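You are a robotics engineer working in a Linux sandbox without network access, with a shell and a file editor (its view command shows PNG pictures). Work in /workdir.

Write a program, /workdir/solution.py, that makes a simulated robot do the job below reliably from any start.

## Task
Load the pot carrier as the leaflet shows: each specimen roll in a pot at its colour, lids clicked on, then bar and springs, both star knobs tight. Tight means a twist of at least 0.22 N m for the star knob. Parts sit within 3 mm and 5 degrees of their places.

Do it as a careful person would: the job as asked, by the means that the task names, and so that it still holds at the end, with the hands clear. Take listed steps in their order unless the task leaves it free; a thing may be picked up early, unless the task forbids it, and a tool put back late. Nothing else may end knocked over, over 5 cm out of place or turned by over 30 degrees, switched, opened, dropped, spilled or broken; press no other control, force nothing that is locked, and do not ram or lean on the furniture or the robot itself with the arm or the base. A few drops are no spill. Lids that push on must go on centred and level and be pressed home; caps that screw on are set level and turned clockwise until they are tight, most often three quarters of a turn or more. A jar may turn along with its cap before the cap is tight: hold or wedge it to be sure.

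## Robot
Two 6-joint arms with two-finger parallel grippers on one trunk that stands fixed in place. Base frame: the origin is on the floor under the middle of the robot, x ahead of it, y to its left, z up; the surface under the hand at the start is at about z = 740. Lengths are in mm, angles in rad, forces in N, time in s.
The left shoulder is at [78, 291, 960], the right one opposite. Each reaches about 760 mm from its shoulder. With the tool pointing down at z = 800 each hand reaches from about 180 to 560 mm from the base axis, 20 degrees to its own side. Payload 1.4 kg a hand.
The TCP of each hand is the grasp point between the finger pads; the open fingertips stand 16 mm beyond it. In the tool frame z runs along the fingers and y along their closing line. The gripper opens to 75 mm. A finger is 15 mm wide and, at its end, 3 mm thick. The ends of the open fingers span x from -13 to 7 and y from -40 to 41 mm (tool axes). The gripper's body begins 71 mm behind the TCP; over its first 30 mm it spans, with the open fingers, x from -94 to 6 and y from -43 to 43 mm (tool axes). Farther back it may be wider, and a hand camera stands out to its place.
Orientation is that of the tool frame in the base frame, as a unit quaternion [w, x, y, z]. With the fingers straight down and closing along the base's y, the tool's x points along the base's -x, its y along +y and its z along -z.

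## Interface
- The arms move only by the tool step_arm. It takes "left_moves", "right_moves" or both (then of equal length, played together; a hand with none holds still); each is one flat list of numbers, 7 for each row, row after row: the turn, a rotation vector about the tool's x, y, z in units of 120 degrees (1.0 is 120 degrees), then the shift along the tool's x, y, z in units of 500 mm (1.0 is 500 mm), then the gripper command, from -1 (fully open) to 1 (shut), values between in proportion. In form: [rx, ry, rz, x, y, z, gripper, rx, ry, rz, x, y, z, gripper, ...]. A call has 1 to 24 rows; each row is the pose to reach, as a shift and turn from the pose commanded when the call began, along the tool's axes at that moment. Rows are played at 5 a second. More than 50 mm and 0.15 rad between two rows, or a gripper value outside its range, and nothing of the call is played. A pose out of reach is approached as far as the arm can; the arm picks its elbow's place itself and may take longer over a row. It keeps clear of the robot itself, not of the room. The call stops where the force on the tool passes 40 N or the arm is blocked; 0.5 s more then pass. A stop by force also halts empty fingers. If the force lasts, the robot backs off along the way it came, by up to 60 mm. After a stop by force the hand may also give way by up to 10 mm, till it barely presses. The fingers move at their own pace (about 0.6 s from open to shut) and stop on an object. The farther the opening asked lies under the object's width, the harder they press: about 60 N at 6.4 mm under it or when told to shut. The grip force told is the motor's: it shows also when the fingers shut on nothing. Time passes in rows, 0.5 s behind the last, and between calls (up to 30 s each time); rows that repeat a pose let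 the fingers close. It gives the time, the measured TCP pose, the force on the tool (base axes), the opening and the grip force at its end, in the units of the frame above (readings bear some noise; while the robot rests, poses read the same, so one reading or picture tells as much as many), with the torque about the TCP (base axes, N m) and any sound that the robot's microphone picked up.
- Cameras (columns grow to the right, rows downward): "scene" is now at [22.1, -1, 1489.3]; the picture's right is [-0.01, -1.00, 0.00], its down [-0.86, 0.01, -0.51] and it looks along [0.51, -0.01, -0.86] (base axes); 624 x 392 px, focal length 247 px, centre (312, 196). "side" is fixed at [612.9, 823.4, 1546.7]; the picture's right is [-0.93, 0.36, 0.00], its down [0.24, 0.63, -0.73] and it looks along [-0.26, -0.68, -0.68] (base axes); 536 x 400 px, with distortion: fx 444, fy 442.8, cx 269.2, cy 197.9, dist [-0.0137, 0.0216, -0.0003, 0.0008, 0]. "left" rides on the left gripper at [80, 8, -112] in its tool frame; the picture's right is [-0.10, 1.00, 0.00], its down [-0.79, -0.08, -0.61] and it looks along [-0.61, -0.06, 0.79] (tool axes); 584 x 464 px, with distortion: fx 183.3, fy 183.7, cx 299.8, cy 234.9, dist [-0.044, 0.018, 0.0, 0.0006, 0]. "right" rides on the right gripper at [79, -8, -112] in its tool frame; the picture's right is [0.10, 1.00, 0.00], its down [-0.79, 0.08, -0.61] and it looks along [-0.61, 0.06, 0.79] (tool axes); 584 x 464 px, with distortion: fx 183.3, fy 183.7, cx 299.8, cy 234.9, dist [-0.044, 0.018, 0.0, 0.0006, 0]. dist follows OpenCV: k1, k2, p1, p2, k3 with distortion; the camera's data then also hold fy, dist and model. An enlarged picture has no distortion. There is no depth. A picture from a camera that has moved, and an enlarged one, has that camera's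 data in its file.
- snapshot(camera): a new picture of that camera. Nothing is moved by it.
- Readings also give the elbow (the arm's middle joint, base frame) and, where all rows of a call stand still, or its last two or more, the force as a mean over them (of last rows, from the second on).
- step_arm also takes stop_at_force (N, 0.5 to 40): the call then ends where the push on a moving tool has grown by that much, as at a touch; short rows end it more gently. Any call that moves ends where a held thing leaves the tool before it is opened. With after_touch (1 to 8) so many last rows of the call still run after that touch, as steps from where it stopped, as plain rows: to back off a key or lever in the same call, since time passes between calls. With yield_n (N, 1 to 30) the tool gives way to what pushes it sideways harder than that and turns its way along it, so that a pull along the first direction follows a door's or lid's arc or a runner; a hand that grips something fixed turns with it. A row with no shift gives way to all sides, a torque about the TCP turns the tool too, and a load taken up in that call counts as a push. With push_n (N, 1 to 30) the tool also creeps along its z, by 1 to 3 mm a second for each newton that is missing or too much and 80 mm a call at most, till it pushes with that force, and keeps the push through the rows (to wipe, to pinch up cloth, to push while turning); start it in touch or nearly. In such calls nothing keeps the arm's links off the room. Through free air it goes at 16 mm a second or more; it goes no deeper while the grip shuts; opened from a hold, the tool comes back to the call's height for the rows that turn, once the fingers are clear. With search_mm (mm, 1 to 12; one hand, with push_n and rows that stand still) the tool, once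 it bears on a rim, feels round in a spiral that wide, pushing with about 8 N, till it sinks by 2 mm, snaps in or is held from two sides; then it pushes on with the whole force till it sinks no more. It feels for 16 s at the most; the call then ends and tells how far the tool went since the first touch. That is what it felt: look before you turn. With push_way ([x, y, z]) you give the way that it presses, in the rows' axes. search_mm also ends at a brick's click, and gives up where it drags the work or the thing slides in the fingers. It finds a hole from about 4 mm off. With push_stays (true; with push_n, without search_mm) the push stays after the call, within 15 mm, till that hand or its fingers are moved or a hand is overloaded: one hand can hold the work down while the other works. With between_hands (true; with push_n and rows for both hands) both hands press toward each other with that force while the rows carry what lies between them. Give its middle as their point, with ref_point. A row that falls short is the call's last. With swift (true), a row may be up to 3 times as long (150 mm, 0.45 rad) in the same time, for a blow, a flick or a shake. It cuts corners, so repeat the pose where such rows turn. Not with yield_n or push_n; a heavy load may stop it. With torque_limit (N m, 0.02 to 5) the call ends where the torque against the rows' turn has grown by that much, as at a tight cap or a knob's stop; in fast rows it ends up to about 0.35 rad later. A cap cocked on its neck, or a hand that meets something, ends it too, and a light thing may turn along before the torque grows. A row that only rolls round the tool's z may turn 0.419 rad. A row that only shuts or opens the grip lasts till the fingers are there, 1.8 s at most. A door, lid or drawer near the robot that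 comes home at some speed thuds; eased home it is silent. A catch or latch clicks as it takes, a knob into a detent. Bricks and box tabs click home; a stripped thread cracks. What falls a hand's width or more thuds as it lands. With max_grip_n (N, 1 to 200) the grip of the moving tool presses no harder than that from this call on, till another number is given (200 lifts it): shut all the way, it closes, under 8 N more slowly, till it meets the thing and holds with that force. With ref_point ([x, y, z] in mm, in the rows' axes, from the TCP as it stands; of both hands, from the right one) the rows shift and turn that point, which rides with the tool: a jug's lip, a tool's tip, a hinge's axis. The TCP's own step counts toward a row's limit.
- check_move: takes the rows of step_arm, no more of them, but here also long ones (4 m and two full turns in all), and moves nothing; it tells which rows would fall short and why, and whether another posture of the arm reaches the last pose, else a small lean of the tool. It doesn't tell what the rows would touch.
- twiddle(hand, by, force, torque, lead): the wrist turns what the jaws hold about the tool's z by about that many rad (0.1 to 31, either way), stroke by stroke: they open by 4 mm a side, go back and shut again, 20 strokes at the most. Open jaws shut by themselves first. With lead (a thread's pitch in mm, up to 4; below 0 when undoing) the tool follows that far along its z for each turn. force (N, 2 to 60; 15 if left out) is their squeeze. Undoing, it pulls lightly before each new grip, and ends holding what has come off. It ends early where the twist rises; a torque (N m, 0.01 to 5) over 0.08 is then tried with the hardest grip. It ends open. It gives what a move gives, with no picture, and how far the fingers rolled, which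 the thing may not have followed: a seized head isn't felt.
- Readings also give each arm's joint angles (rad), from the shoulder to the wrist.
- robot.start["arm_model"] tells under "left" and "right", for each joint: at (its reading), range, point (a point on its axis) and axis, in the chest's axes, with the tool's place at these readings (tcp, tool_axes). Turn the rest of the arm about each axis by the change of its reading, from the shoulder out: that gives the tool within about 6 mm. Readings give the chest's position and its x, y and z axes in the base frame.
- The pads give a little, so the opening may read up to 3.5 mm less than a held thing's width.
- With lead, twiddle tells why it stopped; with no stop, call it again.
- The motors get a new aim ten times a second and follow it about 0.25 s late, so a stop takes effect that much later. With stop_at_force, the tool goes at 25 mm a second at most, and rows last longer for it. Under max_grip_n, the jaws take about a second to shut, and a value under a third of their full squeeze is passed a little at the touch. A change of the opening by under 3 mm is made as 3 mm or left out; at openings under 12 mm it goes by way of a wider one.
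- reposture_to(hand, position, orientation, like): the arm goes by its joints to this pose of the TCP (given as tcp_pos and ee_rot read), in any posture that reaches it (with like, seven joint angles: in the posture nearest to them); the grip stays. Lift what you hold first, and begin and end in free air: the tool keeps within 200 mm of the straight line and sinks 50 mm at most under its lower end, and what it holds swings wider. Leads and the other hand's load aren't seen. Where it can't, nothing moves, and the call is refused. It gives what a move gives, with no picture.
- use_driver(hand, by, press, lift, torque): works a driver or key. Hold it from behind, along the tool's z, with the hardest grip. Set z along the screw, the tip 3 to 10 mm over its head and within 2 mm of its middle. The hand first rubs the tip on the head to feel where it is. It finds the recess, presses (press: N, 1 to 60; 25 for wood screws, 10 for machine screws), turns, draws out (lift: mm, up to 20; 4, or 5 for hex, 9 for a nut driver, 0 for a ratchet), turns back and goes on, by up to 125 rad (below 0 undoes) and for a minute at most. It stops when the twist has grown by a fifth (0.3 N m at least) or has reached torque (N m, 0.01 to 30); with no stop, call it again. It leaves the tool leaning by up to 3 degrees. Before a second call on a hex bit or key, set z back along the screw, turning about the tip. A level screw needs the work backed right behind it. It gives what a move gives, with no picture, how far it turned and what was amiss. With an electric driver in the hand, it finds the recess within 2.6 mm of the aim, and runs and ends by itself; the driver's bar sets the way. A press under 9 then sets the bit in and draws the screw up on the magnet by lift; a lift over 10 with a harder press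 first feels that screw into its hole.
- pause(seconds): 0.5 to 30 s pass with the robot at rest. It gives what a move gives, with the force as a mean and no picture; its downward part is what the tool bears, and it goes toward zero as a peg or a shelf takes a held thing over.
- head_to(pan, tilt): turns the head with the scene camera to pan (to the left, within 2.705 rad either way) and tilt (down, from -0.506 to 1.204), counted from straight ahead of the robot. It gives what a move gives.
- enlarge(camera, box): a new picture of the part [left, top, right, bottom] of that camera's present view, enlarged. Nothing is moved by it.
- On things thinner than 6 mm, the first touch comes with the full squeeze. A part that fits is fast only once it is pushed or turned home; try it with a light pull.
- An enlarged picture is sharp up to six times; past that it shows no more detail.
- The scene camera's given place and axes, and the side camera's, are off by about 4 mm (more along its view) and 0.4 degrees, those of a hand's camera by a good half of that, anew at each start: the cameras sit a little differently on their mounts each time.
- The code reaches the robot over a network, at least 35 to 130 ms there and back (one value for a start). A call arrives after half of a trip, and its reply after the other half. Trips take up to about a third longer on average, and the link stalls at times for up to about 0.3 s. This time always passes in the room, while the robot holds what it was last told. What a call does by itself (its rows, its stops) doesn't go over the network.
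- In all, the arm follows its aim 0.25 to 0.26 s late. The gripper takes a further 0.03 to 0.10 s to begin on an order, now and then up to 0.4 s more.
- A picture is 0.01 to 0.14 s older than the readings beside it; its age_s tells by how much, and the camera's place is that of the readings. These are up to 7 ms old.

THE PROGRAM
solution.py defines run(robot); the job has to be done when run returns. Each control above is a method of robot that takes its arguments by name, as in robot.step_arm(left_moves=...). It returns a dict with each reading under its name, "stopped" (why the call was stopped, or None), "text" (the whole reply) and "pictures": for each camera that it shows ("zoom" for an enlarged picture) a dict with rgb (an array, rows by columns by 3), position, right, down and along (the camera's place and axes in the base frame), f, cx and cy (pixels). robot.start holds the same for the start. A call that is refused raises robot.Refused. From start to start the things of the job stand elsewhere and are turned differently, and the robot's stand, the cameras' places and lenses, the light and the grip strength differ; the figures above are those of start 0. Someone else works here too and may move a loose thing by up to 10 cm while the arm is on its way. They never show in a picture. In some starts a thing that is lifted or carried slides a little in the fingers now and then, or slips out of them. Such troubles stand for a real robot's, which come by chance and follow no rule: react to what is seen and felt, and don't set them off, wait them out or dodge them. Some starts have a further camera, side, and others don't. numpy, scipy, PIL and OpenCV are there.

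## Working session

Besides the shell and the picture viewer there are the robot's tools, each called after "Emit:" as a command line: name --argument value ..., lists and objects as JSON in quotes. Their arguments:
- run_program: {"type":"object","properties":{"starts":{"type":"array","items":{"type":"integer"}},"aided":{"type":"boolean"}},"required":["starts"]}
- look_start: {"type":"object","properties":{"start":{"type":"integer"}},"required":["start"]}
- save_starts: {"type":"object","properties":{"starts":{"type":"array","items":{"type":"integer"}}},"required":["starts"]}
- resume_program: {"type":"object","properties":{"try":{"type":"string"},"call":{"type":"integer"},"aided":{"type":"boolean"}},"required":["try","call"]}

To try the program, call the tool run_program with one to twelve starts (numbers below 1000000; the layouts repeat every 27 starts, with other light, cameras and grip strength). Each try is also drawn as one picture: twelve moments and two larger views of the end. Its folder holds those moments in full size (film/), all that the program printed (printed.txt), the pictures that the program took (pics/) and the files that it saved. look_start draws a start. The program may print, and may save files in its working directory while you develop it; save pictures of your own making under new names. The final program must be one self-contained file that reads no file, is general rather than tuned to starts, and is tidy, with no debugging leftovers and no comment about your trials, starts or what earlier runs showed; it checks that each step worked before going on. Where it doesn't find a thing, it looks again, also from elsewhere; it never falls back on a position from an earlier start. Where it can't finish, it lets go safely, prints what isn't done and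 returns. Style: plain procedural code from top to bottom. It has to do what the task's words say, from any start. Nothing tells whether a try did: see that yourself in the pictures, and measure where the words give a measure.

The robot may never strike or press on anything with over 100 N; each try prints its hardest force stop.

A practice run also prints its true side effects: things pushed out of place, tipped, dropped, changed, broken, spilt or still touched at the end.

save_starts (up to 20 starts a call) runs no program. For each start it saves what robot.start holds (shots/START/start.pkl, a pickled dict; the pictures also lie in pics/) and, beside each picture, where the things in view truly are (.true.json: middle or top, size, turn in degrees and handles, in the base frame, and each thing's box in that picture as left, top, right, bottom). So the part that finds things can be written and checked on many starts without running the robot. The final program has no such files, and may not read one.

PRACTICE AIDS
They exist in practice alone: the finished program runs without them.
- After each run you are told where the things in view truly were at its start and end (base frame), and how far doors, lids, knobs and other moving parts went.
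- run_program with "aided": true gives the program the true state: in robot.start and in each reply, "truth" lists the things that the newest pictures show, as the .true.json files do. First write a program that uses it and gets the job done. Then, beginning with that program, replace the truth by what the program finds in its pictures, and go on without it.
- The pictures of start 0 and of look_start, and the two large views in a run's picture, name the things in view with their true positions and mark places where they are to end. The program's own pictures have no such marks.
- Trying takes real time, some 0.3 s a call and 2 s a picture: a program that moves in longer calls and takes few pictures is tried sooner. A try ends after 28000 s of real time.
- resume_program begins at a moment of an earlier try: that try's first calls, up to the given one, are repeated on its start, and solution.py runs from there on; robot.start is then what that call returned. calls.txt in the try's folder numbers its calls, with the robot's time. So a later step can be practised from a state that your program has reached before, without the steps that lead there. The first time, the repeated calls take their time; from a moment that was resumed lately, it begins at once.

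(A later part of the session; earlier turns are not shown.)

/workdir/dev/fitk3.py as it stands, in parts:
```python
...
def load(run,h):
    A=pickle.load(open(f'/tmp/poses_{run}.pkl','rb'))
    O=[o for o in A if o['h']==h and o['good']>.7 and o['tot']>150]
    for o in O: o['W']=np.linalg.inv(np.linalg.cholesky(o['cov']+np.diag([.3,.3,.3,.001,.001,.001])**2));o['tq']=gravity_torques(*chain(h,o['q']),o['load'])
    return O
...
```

View /workdir/m.png

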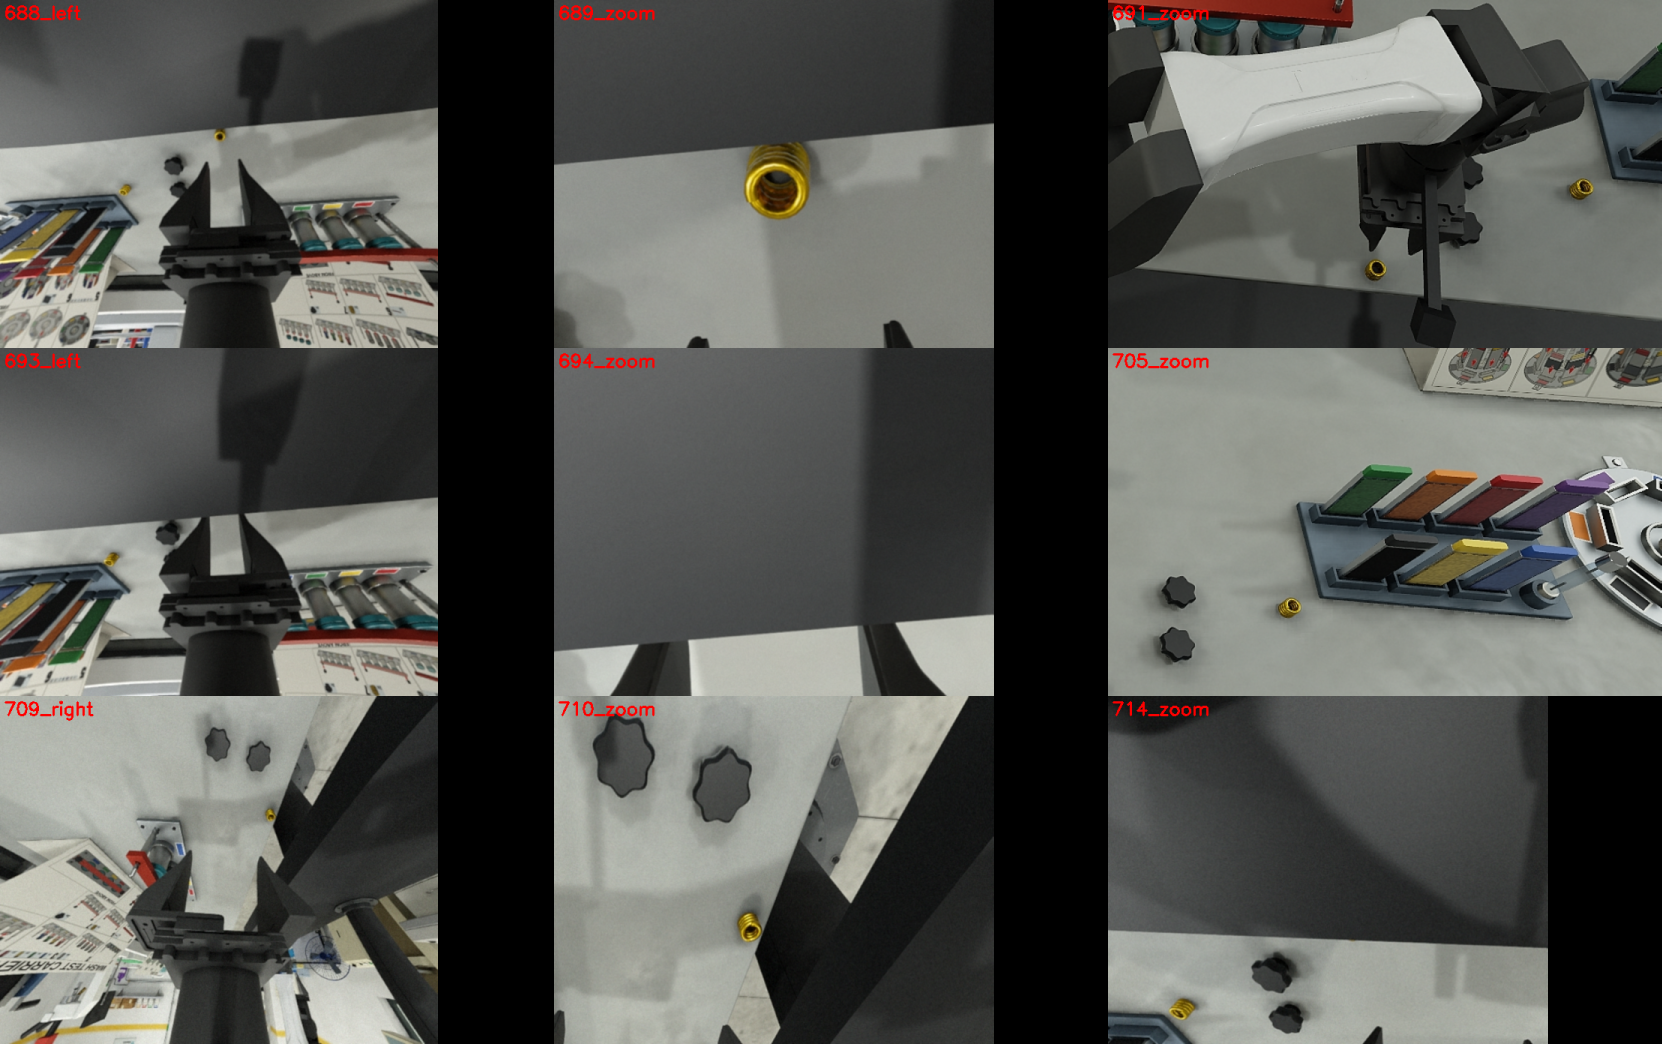

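```bash
cd /workdir && grep -n "PLATFORM" -B1 -A1 src/*.py | cut -c1-220; cat src/e_plan.py
```

```text
src/b_models.py-119-
src/b_models.py:120:PLATFORM = block(range(-210, 151, 30), range(-420, 421, 30), (830, 850))  # the plate that the arms stand on
src/b_models.py-121-
--
src/c_estimate.py-311-    camera, mask = camera_frame(view)[0], np.zeros(view["size"][::-1], np.uint8)
src/c_estimate.py:312:    paint(mask, view, apply(inverse(camera), PLATFORM))
src/c_estimate.py-313-    for hand in SIDE:
# ----------------------------------------------------------------------------
# Planning: which hand takes a part how, and by which way it travels
# ----------------------------------------------------------------------------

MARGINS = (2, 4.5, 8, 14)  # clearances (mm) that are told apart
CROWDING = (np.inf, 3.0, 1.0, 0.3, 12.0)  # price of coming nearer than each; the last is for touching clutter
PAD = 10.0  # parts are held this far beyond the TCP
BACK_OFF = 42.0  # the open hand comes and goes by this much along its fingers
GRIP = {  # height of the pads on the part, opening of the hand, squeeze (N), mass (kg)
    "pot": (62.0, 60.0, 45, 0.16), "roll": (55.0, 46.0, 15, 0.005), "lid": (10.5, 67.0, 30, 0.02),
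    "spring": (13.5, 32.0, 15, 0.008), "knob": (18.5, 50.0, 50, 0.015), "bar": (10.0, 40.0, 60, 0.38),
}
OUTWARD, ANY_LEAN = range(0, 80, 5), range(-50, 80, 5)  # degrees by which the fingers may lean away from the robot
FINGERTIP = block((-7, 6), (-3, 3), [16.5])
KEEP_OUT = ((-200, -434, 0), (164, 434, 124))  # the robot keeps its hands this far off its own platform

failed_holds = {}  # per part: the tool poses with which handling it went wrong


def note_clutter(heights):
    """Keep a map of foreign things for each margin; what has not been seen may hide something as high as a pot."""
    room["posts"] = apply(where("carrier"), block(POST_X, [0], [POST_TOP]))
    fine = cv2.resize(np.nan_to_num(heights, nan=SIZE["pot"][1]).astype(np.uint8), None, fx=CELL, fy=CELL, interpolation=cv2.INTER_NEAREST)
    room["clutter"] = np.array([np.zeros_like(fine)] + [cv2.dilate(fine, np.ones((2 * int(margin) + 5,) * 2, np.uint8))
                                                        for margin in MARGINS[1:]] + [cv2.dilate(fine, np.ones((5, 5), np.uint8))])


def relief(*without, with_pots=False):
    """Height maps (1 mm cells) of all that stands on the bench, one for each margin; with_pots counts the rings as filled."""
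    maps = room["clutter"].copy()
    solids = [(shift(z=TABLE), KEEP_OUT)]
    solids += [(where("carrier"), (x, 0, SIZE["lid"][0], PLATE_TOP, BAR_SEAT)) for x in RING_X if with_pots]
    solids += [(where(name), solid) for name in things if name not in without and things[name]["parent"] not in SIDE
               for solid in things[name]["solids"]]
    for layer, margin in zip(maps, MARGINS):
        drawn = np.zeros_like(layer)
        for corners in sorted((apply(frame, corners_of(solid, margin)) for frame, solid in solids), key=lambda c: c[:, 2].max()):
            hull = cv2.convexHull((8 * (corners[:, :2] - BENCH[0, 0]))[:, ::-1].round().astype(np.int32))
            cv2.fillConvexPoly(drawn, hull, int(np.clip(round(corners[:, 2].max() - TABLE), 0, 255)), shift=3)
        np.maximum(layer, drawn, out=layer)
    return maps


def skin(low, high, spacing):
    """Points on the faces of a box."""
    points = block(*[np.linspace(a, b, int(np.ceil((b - a) / spacing)) + 1) for a, b in zip(low, high)])
    return points[np.any(np.isclose(points, low) | np.isclose(points, high), 1)]


def hand_points(hand, opening):
    """Points on the fingers, and on the body, wrist and camera of a hand, in its tool frame."""
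    finger = []
    for z in (16, 11, 6, 0, -7, -14, -22, -30, -38, -46, -52, -62):
        low, high, thick = (np.interp(-z, -FINGER[:, 0], FINGER[:, column]) for column in (1, 2, 3))
        ring = skin((low, 0, z - 1), (high, thick, z + 1), 7 if z > -25 else 11)
        finger.append(ring[np.isclose(ring[:, 2], z + 1) & (np.isclose(ring[:, 0], low) | np.isclose(ring[:, 0], high)
                                                            | np.isclose(ring[:, 1], 0) | np.isclose(ring[:, 1], thick))] - UP)
    finger = np.vstack(finger) + [0, opening / 2, 0]
    lens = np.array([89, 9 * SIDE[hand], -127])
    wrist = np.vstack([circle(radius, z, -44, count=14) for radius, z in
                       ((33, -100), (33, -120), (48, -140), (50, -166), (45, -195), (45, -222), (45, -250))])
    stalk = np.vstack([skin(place - 9, place + 9, 18) for place in np.linspace([-5, 0, -135], lens, 6)])
    body = np.vstack([skin((-96, -45, -88), (8, 45, -60), 14), skin(lens - 17, lens + 17, 9), stalk, wrist])
    return np.vstack([finger, finger * [1, -1, 1], body])


def held_points(hand):
    """Points on whatever a hand holds, in its tool frame; a tall part counts as longer, for it may slide down."""
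    points = [np.zeros((0, 3))]
    for name, thing in things.items():
        if thing["parent"] == hand and thing["kind"] in SIZE:
            radius, height = SIZE[thing["kind"]]
            foot = -8 if height > 30 else 0
            rings = [(r, z) for r in np.arange(radius, 0, -7) for z in (foot, height)] + [(radius, z) for z in np.arange(foot + 10, height, 10)]
            surface = (skin(*thing["solids"][0], 7) if thing["kind"] == "bar"
                       else np.vstack([circle(r, z, count=int(r) + 1) for r, z in rings]))
            points.append(apply(inverse(where(hand)) @ where(name), surface))
    return np.vstack(points)


def cells_under(maps, points):
    """Where these points lie in a flattened height map."""
    rows, columns = (np.clip(points[..., axis] - BENCH[0, 0, axis] + 0.5, 0, maps.shape[axis + 1] - 1).astype(np.int32) for axis in (0, 1))
    return rows * maps.shape[2] + columns


def crowding(maps, tools, points):
    """For each tool pose, the price of how near these points on the tool come to other things."""
    tools, price = np.asarray(tools, np.float32), np.zeros(len(tools))
    placed = points.astype(np.float32) @ tools[:, :3, :3].transpose(0, 2, 1) + tools[:, None, :3, 3]
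    cells = cells_under(maps, placed)
    for layer, charge in zip(maps, CROWDING):
        hit = np.any(layer.ravel()[cells] > np.minimum(placed[..., 2] - TABLE, 255), 1)
        price[hit] = np.maximum(price[hit], charge)
    return price


def elbow_room(hand, tools):
    """How much nearer (mm) the hand may come to the arm's own shoulder in these poses, and the wrist to the thin posts."""
    places = tools[..., :2, :] @ [[0, 89], [0, 0], [0, -127], [1, 1]] - shoulder(hand)[:2, None]
    spare = np.min(np.linalg.norm(places, axis=-2) - (148, 108))
    wrist, along = tools[..., :3, :] @ [-44, 0, -166, 1], tools[..., :3, 2]
    if "posts" in room and wrist[..., 2].min() < TABLE + POST_TOP + 100:
        outward = unit((wrist - shoulder(hand)) * [1, 1, 0])
        link = 74 * unit(outward * np.sum(outward * along, -1, keepdims=True) + along * UP)
        spine = wrist + np.array([50 * along, 25 * along, 0 * link, -link / 2, -link, -link - 35 * outward, -link - 70 * outward])
        gaps = np.maximum(spine[..., None, :] - room["posts"], [-np.inf, -np.inf, 0])
        spare = min(spare, np.linalg.norm(gaps, axis=-1).min() - 38)
    return spare


def strain(hand, tool):
    """Price of a tool pose for the arm: it rises towards the joint stops, the stretched arm and the shoulder."""
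    q = joints_for(hand, tool)
    spare = -1 if q is None else joint_room(q - value((hand, "offset")))
    if spare < 0.04 or q[2] < STRAIGHT + 0.16 or elbow_room(hand, tool) < 10:
        return np.inf
    return 4 * max(0.3 - spare, 0) + 4 * max(STRAIGHT + 0.65 - q[2], 0) + 30 * max(STRAIGHT + LEAST_BEND - q[2], 0)


def pinch(point, yaw, lean, cant=0.0):
    """The tool pose that has this point between its pads."""
    return hand_pose(point, yaw, lean, cant) @ shift(z=-PAD)


def grip_prices(hand, maps, tools, opening, rise):
    """Price of coming to each of these poses along the fingers and of leaving it upwards (or the reverse)."""
    ways = np.array([[tool, tool @ shift(z=-BACK_OFF / 3), tool @ shift(z=-BACK_OFF / 1.5), tool @ shift(z=-BACK_OFF),
                      shift(z=rise / 2) @ tool, shift(z=rise) @ tool] for tool in tools])
    price = np.array([strain(hand, way[0]) for way in ways], float)
    for index in np.flatnonzero(np.isfinite(price)):
        price[index] = max(price[index], strain(hand, ways[index, 3]), strain(hand, ways[index, 5]))
    points = hand_points(hand, opening)
    for stage in range(ways.shape[1]):
        alive = np.flatnonzero(np.isfinite(price))
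        if len(alive):
            price[alive] += crowding(maps, ways[alive, stage], points) * (0.5 if stage == 0 else 0.15)
    return price


def grip_pose(kind, frame, yaw, lean):
    """The tool pose for holding a round part: the fingers close square to its axis, and their tips stay off the bench."""
    if abs(frame[2, 2]) < 0.95:
        yaw += wrap(2 * (np.arctan2(frame[1, 2], frame[0, 2]) - yaw)) / 2
    far = max(lean - 0.96, 0) if kind == "pot" and frame[2, 2] > 0.95 else 0  # by the rim, to keep the camera off the bench
    tool = pinch(apply(frame, [0, 0, GRIP[kind][0] + 40 * far]), yaw, lean) @ shift(z=-10 * far)
    return shift(z=max(TABLE + 2.5 - apply(tool, FINGERTIP)[:, 2].min(), 0)) @ tool


def grips_at(maps, kind, frame, rise, hands=tuple(SIDE), leans=OUTWARD):
    """The ways to hold a round part in a pose: per hand and angle of the part in it, the least price, its yaw and its lean."""
    options, axis = {}, frame[:3, 2]
    for hand in hands:
        ahead = bearing(hand, frame[:3, 3])
        yaws = ahead + np.radians(np.arange(-108, 109, 12)) if abs(axis[2]) > 0.95 else np.arctan2(axis[1], axis[0]) + np.array([0, np.pi])
        for lean in np.radians(leans):
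            prices = grip_prices(hand, maps, [grip_pose(kind, frame, yaw, lean) for yaw in yaws], GRIP[kind][1], rise)
            for yaw, price in zip(yaws, prices + 0.25 * wrap(yaws - ahead) ** 2 + 0.8 * lean**2):
                tilt = np.arctan2(axis @ turn(2, yaw)[:, 0], axis[2]) if axis[2] < 0.95 else 0
                key = hand, 5 * round(np.degrees(wrap(lean + tilt)) / 5)
                if price < options.get(key, (np.inf,))[0]:
                    options[key] = price, yaw, lean
    return options


def mistrust(name, tool):
    """Extra price of a tool pose that is turned much like one that has failed with this part."""
    return 1.5 * sum(np.trace(tool[:3, :3].T @ other[:3, :3]) > 2.975 for other in failed_holds.get(name, []))


def cheapest(options):
    return min(options.values(), default=(np.inf,))[0]


def best_carry(taking, leaving):
    """The cheapest (price, hand, yaw and lean for taking, yaw and the part's tilt for leaving) that suits both ends."""
    both = [(price + leaving[hand, angle][0], hand, (yaw, lean), (leaving[hand, angle][1], angle - np.degrees(leaving[hand, angle][2])))
            for (hand, angle), (price, yaw, lean) in taking.items() if (hand, angle) in leaving]
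    return min(both, default=(np.inf, None, None, None))


def stopovers(maps, kind, hands):
    """A few places among the parts, handy for these hands, with room to set down one more."""
    space = 4 * cv2.distanceTransform((maps[1:].max(0)[::4, ::4] == 0).astype(np.uint8), cv2.DIST_L2, 5)
    places, chosen = apply(where("carrier"), block(range(-390, 391, 30), range(-180, 61, 30), [0])), []
    free = sample_at(space, (places[:, 1::-1] - BENCH[0, 0, ::-1]) / 4)
    awkward = [sum((distance_from(hand, place) - 400) ** 2 for hand in hands) ** 0.5 for place in places] - 3 * np.minimum(free, 70)
    for index in np.argsort(awkward):
        if free[index] > SIZE[kind][0] + 16 and all(np.linalg.norm(places[index] - other) > 55 for other in chosen):
            chosen.append(places[index])
    return chosen[:6]


def plan_carry(name, goal, rise):
    """How to take a round part towards its goal: price, hand, yaw and lean, and a pose to set it down in on the way (or None)."""
    kind, maps, fallen = things[name]["kind"], relief(name), tilt_of(name) > 18
    leans = ANY_LEAN if fallen else OUTWARD
    taking = {key: (price + mistrust(name, grip_pose(kind, where(name), yaw, lean)), yaw, lean)
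              for key, (price, yaw, lean) in grips_at(maps, kind, where(name), 12, leans=leans).items()}
    blindness = 35 if kind == "lid" else 12  # at a great lean the camera sees little of the goal, and a lid only edge on
    leaving = {key: (price + blindness * max(lean - 0.65, 0), yaw, lean)
               for key, (price, yaw, lean) in grips_at(maps, kind, pose(position=goal), rise).items()}
    plans = [(*best_carry(taking, leaving)[:3], None)]
    if taking and leaving and plans[0][0] > cheapest(taking) + cheapest(leaving) + 3.5:
        hands = {min(taking, key=taking.get)[0], min(leaving, key=leaving.get)[0]}
        for place in stopovers(maps, kind, hands):
            standing = grips_at(maps, kind, resting(kind, place), 12, hands, leans)
            stops = [(standing, best_carry(standing, leaving)[0])]
            for yaw in bearing(min(hands), place) + np.radians(range(0, 360, 90) if fallen else []):
                lying = grips_at(maps, kind, resting(kind, place, yaw, 90), 12, hands, leans)
                stops.append((lying, min(best_carry(lying, leaving)[0], best_carry(lying, standing)[0] + stops[0][1] + 2) + 2))
            for options, onward in stops:
                price, hand, take, leave = best_carry(taking, options)
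                plans.append((price + onward + 2, hand, take, leave and resting(kind, place, *leave)))
    return min(plans, key=lambda plan: plan[0])


def lifted(hand, tool, rise, back=0.0):
    """Joint angles for a tool pose raised, and drawn in towards the shoulder by at least this much, to stay in reach."""
    inward = unit((shoulder(hand) - tool[:3, 3])[:2])
    for distance in np.arange(back, 260, 10):
        moved = shift(*(distance * inward), rise) @ tool
        if strain(hand, moved) < 2:
            return joints_for(hand, moved)
    return None


def between(first, second, step):
    """Joint angles on the straight way from first to second, about step mm apart at the hand."""
    count = int(np.ceil(np.linalg.norm((second - first) * [520, 480, 400, 280, 250, 200]) / step)) + 1
    return np.linspace(first, second, count + 1)[1:]


def plan_way(hand, start, goal, opening):
    """The corners, in joint angles, of a low way between two poses that keeps the hand and its load clear."""
    maps, points = relief(), np.vstack([hand_points(hand, opening), held_points(hand)])
    ends = [tool_pose(hand, q) for q in (start, goal)]
    best = np.inf, None
    least = min(end[2, 3] for end in ends)
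    if not arms[hand]["load"]:  # an empty hand passes over any part, wherever that may have got to
        least = max(least, TABLE + 95 - min((points @ end[2, :3]).min() for end in ends))
    for swung, back, level in itertools.product((None, 0, 1), (0, 70, 140), np.arange(least, max(least + 1, 1140), 18)):
        corners = [q if level <= end[2, 3] and not back else lifted(hand, end, max(level - end[2, 3], 0), back)
                   for q, end in zip((start, goal), ends)]
        if any(corner is None for corner in corners):
            continue
        swing = [] if swung is None else [np.r_[corners[1 - swung][0], corners[swung][1:]]]  # in the posture of one end
        corners = [start, corners[0], *swing, corners[1], goal]
        price = level / 2000 + back / 500 + 0.25 * len(swing)
        for number in (*range(1, len(corners) - 1), 0):
            if price < best[0]:
                way = np.array([tool_pose(hand, q) for q in between(corners[number], corners[number + 1], 9)])
                from_ends = np.min([np.linalg.norm(way[:, :3, 3] - end[:3, 3], axis=1) for end in ends], 0)
                charge = np.minimum(crowding(maps, way, points), 100) * np.clip(from_ends / 30, 0.02, 1)
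                price += charge.max() * (4 if 0 < number < len(corners) - 2 else 1) + 50 * (elbow_room(hand, way) < 0)
        best = min(best, (price, corners), key=lambda way: way[0])
    return best


def plan_low_way(hand, goal):
    """Tool poses that carry a load round other things rather than over them, so that it has not far to fall; or None."""
    start, maps = where(hand), relief()
    points, ends = np.vstack([hand_points(hand, arms[hand]["opening"]), held_points(hand)]), np.array([start[:2, 3], goal[:2, 3]])
    first, last = (turn(2, -bearing(hand, end[:3, 3])) @ end[:3, :3] for end in (start, goal))
    twist, tools = vector_of(first.T @ last), []
    places = np.vstack([ends, block(*[np.arange(low - 150, high + 150, 10) for low, high in np.sort(ends, 0).T])])
    for place in places:
        distances = np.linalg.norm(place - ends, axis=1) + 1e-6
        tool = pose(turn(2, bearing(hand, place)) @ first @ rotation_of(twist * distances[0] / distances.sum()), [*place, 0])
        placed, layer = apply(tool, points), maps[np.searchsorted((10, 20, 35), distances.min())]
        tools.append(shift(z=TABLE + np.max(np.maximum(layer.ravel()[cells_under(maps, placed)], 14) - placed[:, 2])) @ tool)
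    levels, depth = np.array(tools)[:, 2, 3], (places - where("carrier")[:2, 3]) @ where("carrier")[:2, 1]
    prices = 1 + (levels - levels.min()) / 10 + 8 * (depth < BENCH_FRONT + 15) + [strain(hand, tool) for tool in tools]
    pairs = KDTree(places).query_pairs(23, output_type="ndarray")
    costs = (np.linalg.norm(places[pairs[:, 0]] - places[pairs[:, 1]], axis=1) + 0.1) * prices[pairs].mean(1)
    totals, onward = dijkstra(csr_matrix((costs, pairs.T), shape=(len(places),) * 2), False, 1, True)
    if not np.isfinite(totals[0]):
        return None
    nodes = [0]
    while nodes[-1] != 1:
        nodes.append(onward[nodes[-1]])
    run = np.r_[0, np.cumsum(np.linalg.norm(np.diff(places[nodes], axis=0), axis=1))]
    needed = np.maximum(levels[nodes], np.r_[start[2, 3], np.zeros(len(nodes) - 2), goal[2, 3]])
    eased = np.max(needed - 1.5 * np.maximum(np.abs(run[:, None] - run) - 24, 0), 1)
    corners = [start, *[shift(z=level - levels[node]) @ tools[node] for node, level in zip(nodes, eased)], goal]
    way = [tool for pair in zip(corners, corners[1:]) for tool in poses_between(*pair, 12, 0.08)]
    return [*way, goal] if all(np.isfinite(strain(hand, tool)) for tool in way[1:]) else None


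def touch_options(maps, point, hands=tuple(SIDE), swings=(0,)):
    """Prices, hands and tool poses for putting the shut fingertips on a point from above."""
    options = []
    for hand in hands:
        tools = []
        for swing, tilt, roll in np.radians(block(swings, range(0, 71, 5), range(-135, 136, 45))):
            rotation = turn(2, bearing(hand, point) + swing) @ turn(1, -tilt) @ POINT_DOWN @ turn(2, roll)
            share = np.exp(-2 * (FINGERTIP - FINGERTIP.mean(0)) @ rotation[2])
            tools.append(pose(rotation, point - rotation @ (share @ FINGERTIP / share.sum())))
        prices = grip_prices(hand, maps, [shift(z=3) @ tool for tool in tools], 0, 20)
        options += [(price, hand, tool) for price, tool in zip(prices, tools) if np.isfinite(price)]
    return options


def drag_ways(maps, hand, start):
    """The best few shifts of a lid over the bench, priced by what is in the way and by how easily it is taken at the end."""
    inward, ways = np.r_[unit((shoulder(hand) - start)[:2]), 0], []
    for angle, length in itertools.product(np.radians(range(-120, 121, 20)), (40, 70, 100, 130, 170)):
        way = length * turn(2, angle) @ inward
        price = crowding(maps, [shift(*(start + share * way)) for share in np.linspace(0.2, 1, 9)], circle(SIZE["lid"][0], 1)).max()
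        if np.isfinite(price):
            price += cheapest(grips_at(maps, "lid", on_bench(start + way), 12, [hand], range(10, 41, 5)))
            ways.append((price + 0.3 * abs(angle) + length / 200, way))
    return sorted(ways, key=lambda entry: entry[0])[:5]


def plan_drag(name, limit):
    """How to draw a lid to where it can be taken: the hand, its pose on the lid, and the shift; None if no way is under a price.

    The flat of a finger holds best, and best of all when it is hooked over the lid's trailing edge."""
    maps, start = relief(name), on_bench(middle_of(name))[:3, 3]
    hand, best = nearer_hand(start), (limit, None)
    ways, fingers = drag_ways(relief(name, with_pots=True), hand, start), hand_points(hand, 0)
    for (way_price, way), (behind, charge) in itertools.product(ways, ((35, 0), (18, 1.0), (4, 1.6))):
        point = start - behind * unit(way) + SIZE["lid"][1] * UP
        for price, _, tool in touch_options(maps, point, [hand], range(-60, 61, 15)) if way_price + charge < best[0] else []:
            price += way_price + charge + 2 * abs(tool[2, 0]) + 0.7 * (1 + unit(tool[:2, 2]) @ unit(way[:2])) + mistrust(name, tool)
            if price < best[0]:
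                moving = poses_between(shift(z=-3) @ tool, shift(*(way - 3 * UP)) @ tool, 10)
                price += crowding(maps, moving, fingers).max() + max(strain(hand, stage) for stage in moving[len(moving) // 3:])
                price += np.inf if elbow_room(hand, np.array(moving)) < 10 else 0
                best = min(best, (price, (hand, tool, way)), key=lambda plan: plan[0])
    if DEBUG: log('   drag plan', round(best[0], 2), best[1] and (best[1][2], 'behind', round((start - apply(best[1][1], [0, 0, 16])) @ unit(best[1][2])), 'tilt', np.degrees(np.arccos(-best[1][1][2, 2])).round(), np.degrees(joints_for(hand, best[1][1])).round()))
    return best[1]


def bar_grip(flip, lean):
    """The tool pose for taking the lying bar; its far finger keeps to the middle of the gap before the carrier."""
    frame = where("bar")
    frame = frame if frame[:3, 0] @ where("carrier")[:3, 0] > 0 else frame @ pose(turn(2, np.pi))
    gap = solid_distance(things["carrier"]["solids"][-1], apply(inverse(where("carrier")), frame[:3, 3])) - SIZE["bar"][0]
    aside = max(GRIP["bar"][1] / 2 - SIZE["bar"][0] - max(gap - 3, 3) / 2, 0)
    return frame @ pinch([0, -aside, GRIP["bar"][0]], flip, lean)


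def over_posts(height, cant, flip):
    """A pose of the bar on the posts' line, its top rolled towards the robot."""
    return where("carrier") @ shift(z=height) @ pose(turn(0, cant) @ turn(2, flip))


def plan_bar():
    """The hand, the way round and the lean by which the bar gets over the posts with the least cant."""
    lying, bare, best = relief("bar"), relief("bar"), (np.inf, None)
    for layer, margin in zip(lying, MARGINS):
        layer[layer <= PLATE_TOP + margin + 1] = 0
    cants = np.radians(np.arange(0, 16))
    for hand, flip, lean in itertools.product(SIDE, (0, np.pi), np.radians(np.arange(-28, 45, 4))):
        grip = pinch(GRIP["bar"][0] * UP, 0, lean)
        taking = grip_prices(hand, lying, [bar_grip(flip, lean)], GRIP["bar"][1], 12)[0]
        leaving = grip_prices(hand, bare, [over_posts(BAR_SEAT, cant, flip) @ grip for cant in cants], GRIP["bar"][1], POST_TOP + 4 - BAR_SEAT)
        price = taking + leaving + 30 * cants + 2 * lean**2 + mistrust("bar", bar_grip(flip, lean))
        best = min(best, (price.min(), (hand, flip, lean, cants[price.argmin()])), key=lambda plan: plan[0])
    if DEBUG: log('bar plan', round(best[0], 2), best[1] and (best[1][0], np.degrees(best[1][1:])))
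    require(best[1], "the bar is out of reach")
    return best[1]


def easy_run(prices, limit):
    """The first and the last index of the run of prices under a limit that holds the lowest."""
    first = last = prices.argmin()
    while first > 0 and prices[first - 1] < limit:
        first -= 1
    while last < len(prices) - 1 and prices[last + 1] < limit:
        last += 1
    return first, last


def plan_strokes(name):
    """The hand and the lean that can turn a knob on its post farthest, and the least and the greatest yaw."""
    maps, point, plans = relief(name), where(name)[:3, 3] + GRIP["knob"][0] * UP, []
    for hand, lean in itertools.product(SIDE, np.radians(np.arange(0, 66, 5))):
        yaws = bearing(hand, point) + np.radians(np.arange(-108, 109, 9))
        prices = grip_prices(hand, maps, [pinch(point, yaw, lean) for yaw in yaws], GRIP["knob"][1], 8)
        if np.isfinite(prices.min()):
            first, last = easy_run(prices, max(prices.min() + 0.7, 1.2))
            plans.append((prices.min() + lean - (yaws[last] - yaws[first]), hand, lean, yaws[first], yaws[last]))
    require(plans, f"the {name} is out of reach")
    if DEBUG: log('stroke plan', round(min(plans)[0], 2), min(plans)[1], np.degrees(min(plans)[2:]))
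    return min(plans)[1:]
```

```bash
cd /workdir && cat src/a_geometry.py src/b_models.py
```

```text
import itertools

import cv2
import numpy as np
from scipy.sparse import csr_matrix
from scipy.sparse.csgraph import dijkstra
from scipy.spatial import KDTree
from scipy.spatial.transform import Rotation

cv2.setNumThreads(1)


def require(condition, trouble):
    """Break off the present step unless a condition holds."""
    if not condition:
        raise RuntimeError(trouble)


# ----------------------------------------------------------------------------
# Frames and arm kinematics (mm, rad)
# ----------------------------------------------------------------------------

SIDE = {"left": 1, "right": -1}
TABLE = 740.0
UP = np.array([0.0, 0.0, 1.0])
POINT_DOWN = np.diag([-1.0, 1.0, -1.0])
LINKS = np.array([[20, 0, 0], [0, 0, 264], [245, 0, 60], [0, 0, -74.07], [0, 0, 0], [-44, 0, -166.23]])
JOINT_AXES = (2, 1, 1, 1, 0, 2)
STRAIGHT = -np.arctan2(LINKS[2, 0], LINKS[2, 2])  # elbow angle of the stretched arm
LEAST_BEND = 0.42  # with the elbow straighter than this, readings of pose and force are at times far off
JOINT_LOW = np.array([-2.5, -1.536, STRAIGHT + 0.08, -3.107, -1.536, -2.059])
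JOINT_HIGH = np.array([2.5, 2.059, 1.483, -0.035, 1.536, 2.059])


def turn(axis, angle):
    c, s = np.cos(angle), np.sin(angle)
    if axis == 0:
        return np.array([[1, 0, 0], [0, c, -s], [0, s, c]])
    if axis == 1:
        return np.array([[c, 0, s], [0, 1, 0], [-s, 0, c]])
    return np.array([[c, -s, 0], [s, c, 0], [0, 0, 1]])


def pose(rotation=np.eye(3), position=(0, 0, 0)):
    result = np.eye(4)
    result[:3, :3], result[:3, 3] = rotation, position
    return result


def shift(x=0.0, y=0.0, z=0.0):
    return pose(position=(x, y, z))


def inverse(frame):
    return pose(frame[:3, :3].T, -frame[:3, :3].T @ frame[:3, 3])


def apply(frame, points):
    return np.asarray(points, float) @ frame[:3, :3].T + frame[:3, 3]


def unit(vector):
    return vector / (np.linalg.norm(vector, axis=-1, keepdims=True) + 1e-12)


def rotation_of(vector):
    return cv2.Rodrigues(np.array(vector, float))[0]


def vector_of(rotation):
    return Rotation.from_matrix(rotation).as_rotvec()


def small_pose(values):
    return pose(rotation_of(values[3:]), values[:3])


def wrap(angle):
    return (angle + np.pi) % (2 * np.pi) - np.pi


def poses_between(first, second, step, angle=0.12):
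    """Poses on the straight way from first to second, at most step mm and this angle apart."""
    twist, way = vector_of(first[:3, :3].T @ second[:3, :3]), second[:3, 3] - first[:3, 3]
    count = max(1, int(np.ceil(max(np.linalg.norm(way) / step, np.linalg.norm(twist) / angle))))
    return [pose(second[:3, :3] @ rotation_of(-left * twist), second[:3, 3] - left * way) for left in np.arange(count)[::-1] / count]


def shoulder(hand):
    return np.array([60.0, 300.0 * SIDE[hand], 960.0])


def distance_from(hand, point):
    """How far a place is from the upright axis of an arm."""
    return np.linalg.norm(point[:2] - shoulder(hand)[:2])


def nearer_hand(point):
    return min(SIDE, key=lambda hand: distance_from(hand, point))


def bearing(hand, point):
    """Direction in which the arm has to swing to point at a place."""
    return np.arctan2(point[1] - shoulder(hand)[1], point[0] - shoulder(hand)[0])


def chain(hand, q):
    """Tool pose, and a point on and the direction of each joint's axis."""
    point, rotation, points, axes = shoulder(hand), np.eye(3), [], []
    for angle, axis, link in zip(q, JOINT_AXES, LINKS):
        points.append(point)
        axes.append(rotation[:, axis])
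        rotation = rotation @ turn(axis, angle)
        point = point + rotation @ link
    return pose(rotation @ POINT_DOWN, point), np.array(points), np.array(axes)


def forward(hand, q):
    return chain(hand, q)[0]


def solve_joints(hand, tool):
    """Joint angles for a tool pose, or None where the arm is too short."""
    rotation = tool[:3, :3] @ POINT_DOWN
    wrist = tool[:3, 3] - rotation @ LINKS[5] - shoulder(hand)
    yaw = np.arctan2(wrist[1], wrist[0])
    local = turn(2, -yaw) @ rotation
    pitch = np.arctan2(local[0, 2], local[2, 2])
    reach = turn(2, -yaw) @ wrist - turn(1, pitch) @ LINKS[3] - LINKS[0]
    upper, lower = LINKS[1, 2], np.hypot(LINKS[2, 0], LINKS[2, 2])
    cosine = (reach @ reach - upper**2 - lower**2) / (2 * upper * lower)
    if abs(cosine) > 1:
        return None
    bend = np.arccos(cosine)
    lift = np.arctan2(reach[0], reach[2]) - np.arctan2(lower * np.sin(bend), upper + lower * np.cos(bend))
    elbow = bend + STRAIGHT
    swing = -np.arcsin(np.clip(local[1, 2], -1, 1))
    return np.array([yaw, lift, elbow, pitch - lift - elbow, swing, np.arctan2(local[1, 0], local[1, 1])])


def joint_room(q):
    """Angle left before the nearest joint stop; negative beyond it."""
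    return -1.0 if q is None else float(np.min(np.minimum(q - JOINT_LOW, JOINT_HIGH - q)))


def hand_pose(position, yaw, lean=0.0, cant=0.0):
    """Tool pointing down, leaning about its closing line towards yaw, canted about the line it faces along."""
    return pose(turn(2, yaw) @ turn(0, cant) @ turn(1, -lean) @ POINT_DOWN, position)


def gravity_torques(tool, points, axes, load):
    """Torque (N m) that the links' weight and a load (kg) put on each joint."""
    centres = np.array([(points[1] + points[2]) / 2, (points[2] + points[3]) / 2, points[3], points[4],
                        apply(tool, [-34, 0, -96]), tool[:3, 3]])
    masses = np.array([1.2, 1.0, 0.35, 0.35, 0.75, load])
    carried = masses * (np.array([1, 2, 3, 4, 5, 5]) >= np.arange(6)[:, None])
    lever = carried @ centres - carried.sum(1)[:, None] * points
    return 9.81e-3 * (axes[:, 1] * lever[:, 0] - axes[:, 0] * lever[:, 1])


# ----------------------------------------------------------------------------
# Shapes of the parts and of the gripper
# ----------------------------------------------------------------------------

COLOURS = ("red", "yellow", "green", "blue")
PLATE_TOP, RING_TOP, POST_SHOULDER, POST_TOP = 12.0, 30.0, 98.0, 144.0
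ROLL_SEAT, LID_SEAT = 4.0, 71.0  # over the pot's foot
BAR_SEAT, SPRING_SEAT, KNOB_SEAT, THREAD_START = 99.0, 113.0, 133.5, 139.0  # over the bench
RING_X = (-108.0, -36.0, 36.0, 108.0)
POST_X = (-165.0, 165.0)
LABEL_Y = -42.0
SIZE = {  # radius, height
    "pot": (23.0, 80.0), "roll": (15.4, 63.0), "lid": (27.0, 16.0),
    "spring": (8.6, 20.0), "knob": (17.5, 25.0), "bar": (14.0, 14.0),
}
TILTS = {  # degrees from upright at which a part can come to rest
    "pot": (0, 90, 180), "roll": (0, 90), "lid": (0, 90, 180), "spring": (0, 90), "knob": (0, 60, 90, 180), "bar": (0,),
}
HAND_CAMERA = {}


def circle(radius, z, x=0.0, y=0.0, count=48):
    angles = np.arange(count) * 2 * np.pi / count
    return np.c_[x + radius * np.cos(angles), y + radius * np.sin(angles), np.full(count, float(z))]


def lathe(profile, x=0.0, y=0.0):
    return np.vstack([circle(radius, z, x, y) for radius, z in profile])


def block(*axes):
    return np.array(list(itertools.product(*axes)), float)


def shape(points, channel, sign=1, error=0.15, covers=()):
    """A convex outline; sign tells if the channel is higher inside (1), or may be higher on either side (0)."""
    return {"points": points, "channel": channel, "sign": sign, "error": error, "covers": covers,
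            "flat": np.ptp(points[:, 2]) == 0}


def shapes_of(kind, colours):
    """The outlines by which a part is seen, in its own frame; the first is the one that it is searched by."""
    if kind == "carrier":
        labels = [block((x - 20, x + 20), (LABEL_Y - 7, LABEL_Y + 7), [PLATE_TOP + 0.1]) for x in RING_X]
        post = [(4, POST_SHOULDER), (4, POST_TOP - 1.3), (2.7, POST_TOP)]
        return ([shape(label, colour) for label, colour in zip(labels, colours)]
                + [shape(circle(4.35, 14, x, y), "dark", 1, 0.3) for x in (-172, 172) for y in (-41, 28)]
                + [shape(circle(radius, 29.7, x), "dark", 0, 0.3) for x in RING_X for radius in (25.2, 28.8)]
                + [shape(lathe(post, x), "dark", 0, 0.2) for x in POST_X])
    if kind == "fingertips":
        tip = np.array([[5.4, 37.45, 16], [6.1, 40.2, 15.9], [-7.1, 37.65, 16.8], [-31.3, 38.5, -10], [1.3, 47.3, 0]])
        return [shape(tip * [1, side, 1], "dark") for side in (-1, 1)]
    if kind == "bar":
        return ([shape(block((-182, 182), (-14, 14), (0, 14)), "red")]
                + [shape(circle(5, 14, x), "dark") for x in POST_X])
    if kind == "pot":
        return [shape(circle(20.2, 79.3), "dark"), shape(lathe([(22.3, 0), (22.9, 0.7), (22.9, 79.3), (22.3, 80)]), "dark", 0, 0.3)]
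    if kind == "lid":
        return [shape(lathe([(27, 0.7), (27, 14.6), (25.8, 16)]), "teal")]
    if kind == "roll":
        return [shape(lathe([(15.6, 0), (15.6, 63)]), "pale " + colours[0], 1, 0.6)]
    if kind == "spring":
        return [shape(lathe([(8.6, 1.6), (8.6, 18.4)]), "yellow", 1, 0.3)]
    return [shape(lathe([(15.6, 12.3), (16.8, 13.8), (16.8, 23.7), (15.7, 25)]), "dark", 1, 0.8),
            shape(lathe([(10.05, 0), (10.05, 12)]), "dark", covers=solids_of(kind)[1:])]


def solids_of(kind):
    """Upright cylinders (x, y, radius, bottom, top) and boxes (low corner, high corner) that fill a part."""
    if kind == "carrier":
        return ([(x, 0, 29, PLATE_TOP, RING_TOP) for x in RING_X]
                + [(x, 0, 7, PLATE_TOP, POST_SHOULDER) for x in POST_X]
                + [(x, 0, 4, POST_SHOULDER, POST_TOP) for x in POST_X] + [((-185, -55, 0), (185, 38, PLATE_TOP))])
    if kind == "fingertips":
        return []
    if kind == "bar":
        return [((-182, -14, 0), (182, 14, 14))]
    if kind == "knob":
        return [(0, 0, 10, 0, 12), (0, 0, 18, 12, 25)]
    return [(0, 0, SIZE[kind][0], 0, SIZE[kind][1])]


def corners_of(solid, swell=0.0):
    """Points that span a solid, swollen to all sides."""
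    if len(solid) == 2:
        return block(*[(low - swell, high + swell) for low, high in zip(*solid)])
    x, y, radius, bottom, top = solid
    return lathe([(radius + swell, bottom - swell), (radius + swell, top + swell)], x, y)


def solid_distance(solid, points):
    """Signed distance of points from a solid, all in the solid's frame."""
    if len(solid) == 2:
        beyond = np.maximum(solid[0] - points, points - solid[1])
    else:
        x, y, radius, bottom, top = solid
        beyond = np.stack([np.hypot(points[..., 0] - x, points[..., 1] - y) - radius,
                           np.maximum(bottom - points[..., 2], points[..., 2] - top)], -1)
    return np.sqrt(np.square(np.maximum(beyond, 0)).sum(-1)) + np.minimum(beyond.max(-1), 0)


def on_bench(place, yaw=0.0):
    return pose(turn(2, yaw), [place[0], place[1], TABLE])


def resting(kind, place, yaw=0.0, tilt=0):
    """The pose of a part on the bench with its middle over a place, its top tilted by so many degrees towards yaw."""
    frame = pose(turn(2, yaw) @ turn(1, np.radians(tilt))) @ shift(z=-SIZE[kind][1] / 2)
    lowest = min(apply(frame, corners_of(solid))[:, 2].min() for solid in solids_of(kind))
    return shift(place[0], place[1], TABLE - lowest) @ frame


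def at_rest(kind, frame):
    """The pose on the bench that a part takes when it is let go in this one."""
    tilt = min(TILTS[kind], key=lambda tilt: abs(np.cos(np.radians(tilt)) - frame[2, 2]))
    heading = frame[:2, 2 if tilt % 180 else 0]
    return resting(kind, apply(frame, [0, 0, SIZE[kind][1] / 2]), np.arctan2(heading[1], heading[0]), tilt)


PLATFORM = block(range(-210, 151, 30), range(-420, 421, 30), (830, 850))  # the plate that the arms stand on

# Sections of a finger: tool z, least and greatest tool x, thickness.
FINGER = np.array([[16, -7, 6, 3], [0, -22, 6, 9], [-10, -31, 7, 14], [-30, -47, 7, 21],
                   [-42, -62, 7, 23], [-50, -94, 7, 24], [-66, -94, 7, 24]], float)


def gripper_pieces(opening):
    """Convex pieces of the fingers and the gripper's body, in the tool frame."""
    pieces = [block((-94, 6), (-44, 44), (-86, -60)), lathe([(30, -80), (30, -200)], -44)]
    for side in (-1, 1):
        sections = [block((low, high), (side * opening / 2, side * (opening / 2 + thick)), [z])
                    for z, low, high, thick in FINGER]
        pieces += [np.vstack(pair) for pair in zip(sections, sections[1:])]
    return pieces
```

```bash
cd /workdir && cat > dev/t20.py <<'E'
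import json,numpy as np,cv2,sys
d='runs/032_start204/pics/'
for n in ['688_left','693_left','713_right','690_scene','691_zoom','709_right']:
    j=json.load(open(d+n+'.json')); print(n,{k:(np.round(v,3).tolist() if not isinstance(v,str) else v) for k,v in j.items() if k in('position','along','f','cx','cy')})
def ray(n,px):
    j=json.load(open(d+n+'.json'))
    x=(px[0]-j['cx'])/j['f']; y=(px[1]-j['cy'])/j['f']
    return np.array(j['position']), x*np.array(j['right'])+y*np.array(j['down'])+np.array(j['along'])
im=cv2.imread(d+'691_zoom.png').astype(float).mean(2); H,W=im.shape; print(im.shape)
for u in (W//20,W//4,int(W*.8),int(W*.97)):
    col=im[int(H*.72):,u]; v=int(H*.72)+np.argmin(np.diff(col))+.5
    p,r=ray('691_zoom',(u,v)); print(u,v,[(z,np.round((p+r*(z-p[2])/r[2])[:2]).tolist()) for z in (830,850,870,900)])
for n in ('689_zoom','694_zoom','714_zoom'):
  im=cv2.imread(d+n+'.png').astype(float).mean(2); H,W=im.shape
  for u in (W//20,int(W*.6),int(W*.97)):
    col=cv2.blur(im,(5,5))[:,u]; v=np.argmax(np.diff(col))+.5
    p,r=ray(n,(u,v)); print(n,u,v,[(z,np.round((p+r*(z-p[2])/r[2])[:2]).tolist()) for z in (830,850,870)])
E
python3 dev/t20.py
```

```text
688_left {'position': [141.7, -141.3, 976.5], 'along': [0.564, -0.033, -0.825], 'f': 183.3, 'cx': 299.8, 'cy': 234.9}
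693_left {'position': [141.0, -151.4, 923.1], 'along': [0.562, -0.022, -0.827], 'f': 183.3, 'cx': 299.8, 'cy': 234.9}
713_right {'position': [80.3, -61.4, 1010.0], 'along': [0.806, -0.004, -0.593], 'f': 183.3, 'cx': 299.8, 'cy': 234.9}
690_scene {'position': [25.8, 6.9, 1493.8], 'along': [0.562, 0.054, -0.826], 'f': 244.1, 'cx': 312.0, 'cy': 196.0}
691_zoom {'position': [25.8, 6.9, 1493.8], 'along': [0.562, 0.054, -0.826], 'f': 795.3, 'cx': 86.3, 'cy': -9.3}
709_right {'position': [295.8, -298.9, 1010.6], 'along': [0.014, 0.783, -0.622], 'f': 183.3, 'cx': 299.8, 'cy': 234.9}
(392, 624)
31 301.5 [(830, [174.0, 65.0]), (850, [170.0, 64.0]), (870, [165.0, 62.0]), (900, [159.0, 59.0])]
156 314.5 [(830, [174.0, -34.0]), (850, [170.0, -33.0]), (870, [165.0, -32.0]), (900, [158.0, -30.0])]
499 347.5 [(830, [175.0, -300.0]), (850, [171.0, -290.0]), (870, [166.0, -281.0]), (900, [159.0, -267.0])]
605 360.5 [(830, [174.0, -379.0]), (850, [169.0, -367.0]), (870, [165.0, -355.0]), (900, [158.0, -338.0])]
689_zoom 29 215.5 [(830, [181.0, -182.0]), (850, [175.0, -176.0]), (870, [170.0, -171.0])]
689_zoom 350 185.5 [(830, [182.0, -139.0]), (850, [176.0, -139.0]), (870, [171.0, -140.0])]
689_zoom 566 164.5 [(830, [182.0, -110.0]), (850, [177.0, -115.0]), (870, [171.0, -119.0])]
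694_zoom 29 399.5 [(830, [195.0, -180.0]), (850, [183.0, -174.0]), (870, [172.0, -168.0])]
694_zoom 350 373.5 [(830, [196.0, -148.0]), (850, [184.0, -149.0]), (870, [173.0, -149.0])]
694_zoom 566 355.5 [(830, [197.0, -126.0]), (850, [185.0, -132.0]), (870, [173.0, -137.0])]
714_zoom 29 312.5 [(830, [169.0, -260.0]), (850, [159.0, -238.0]), (870, [150.0, -216.0])]
714_zoom 350 323.5 [(830, [178.0, -112.0]), (850, [167.0, -106.0]), (870, [156.0, -101.0])]
714_zoom 566 334.5 [(830, [187.0, -5.0]), (850, [175.0, -12.0]), (870, [163.0, -18.0])]
```

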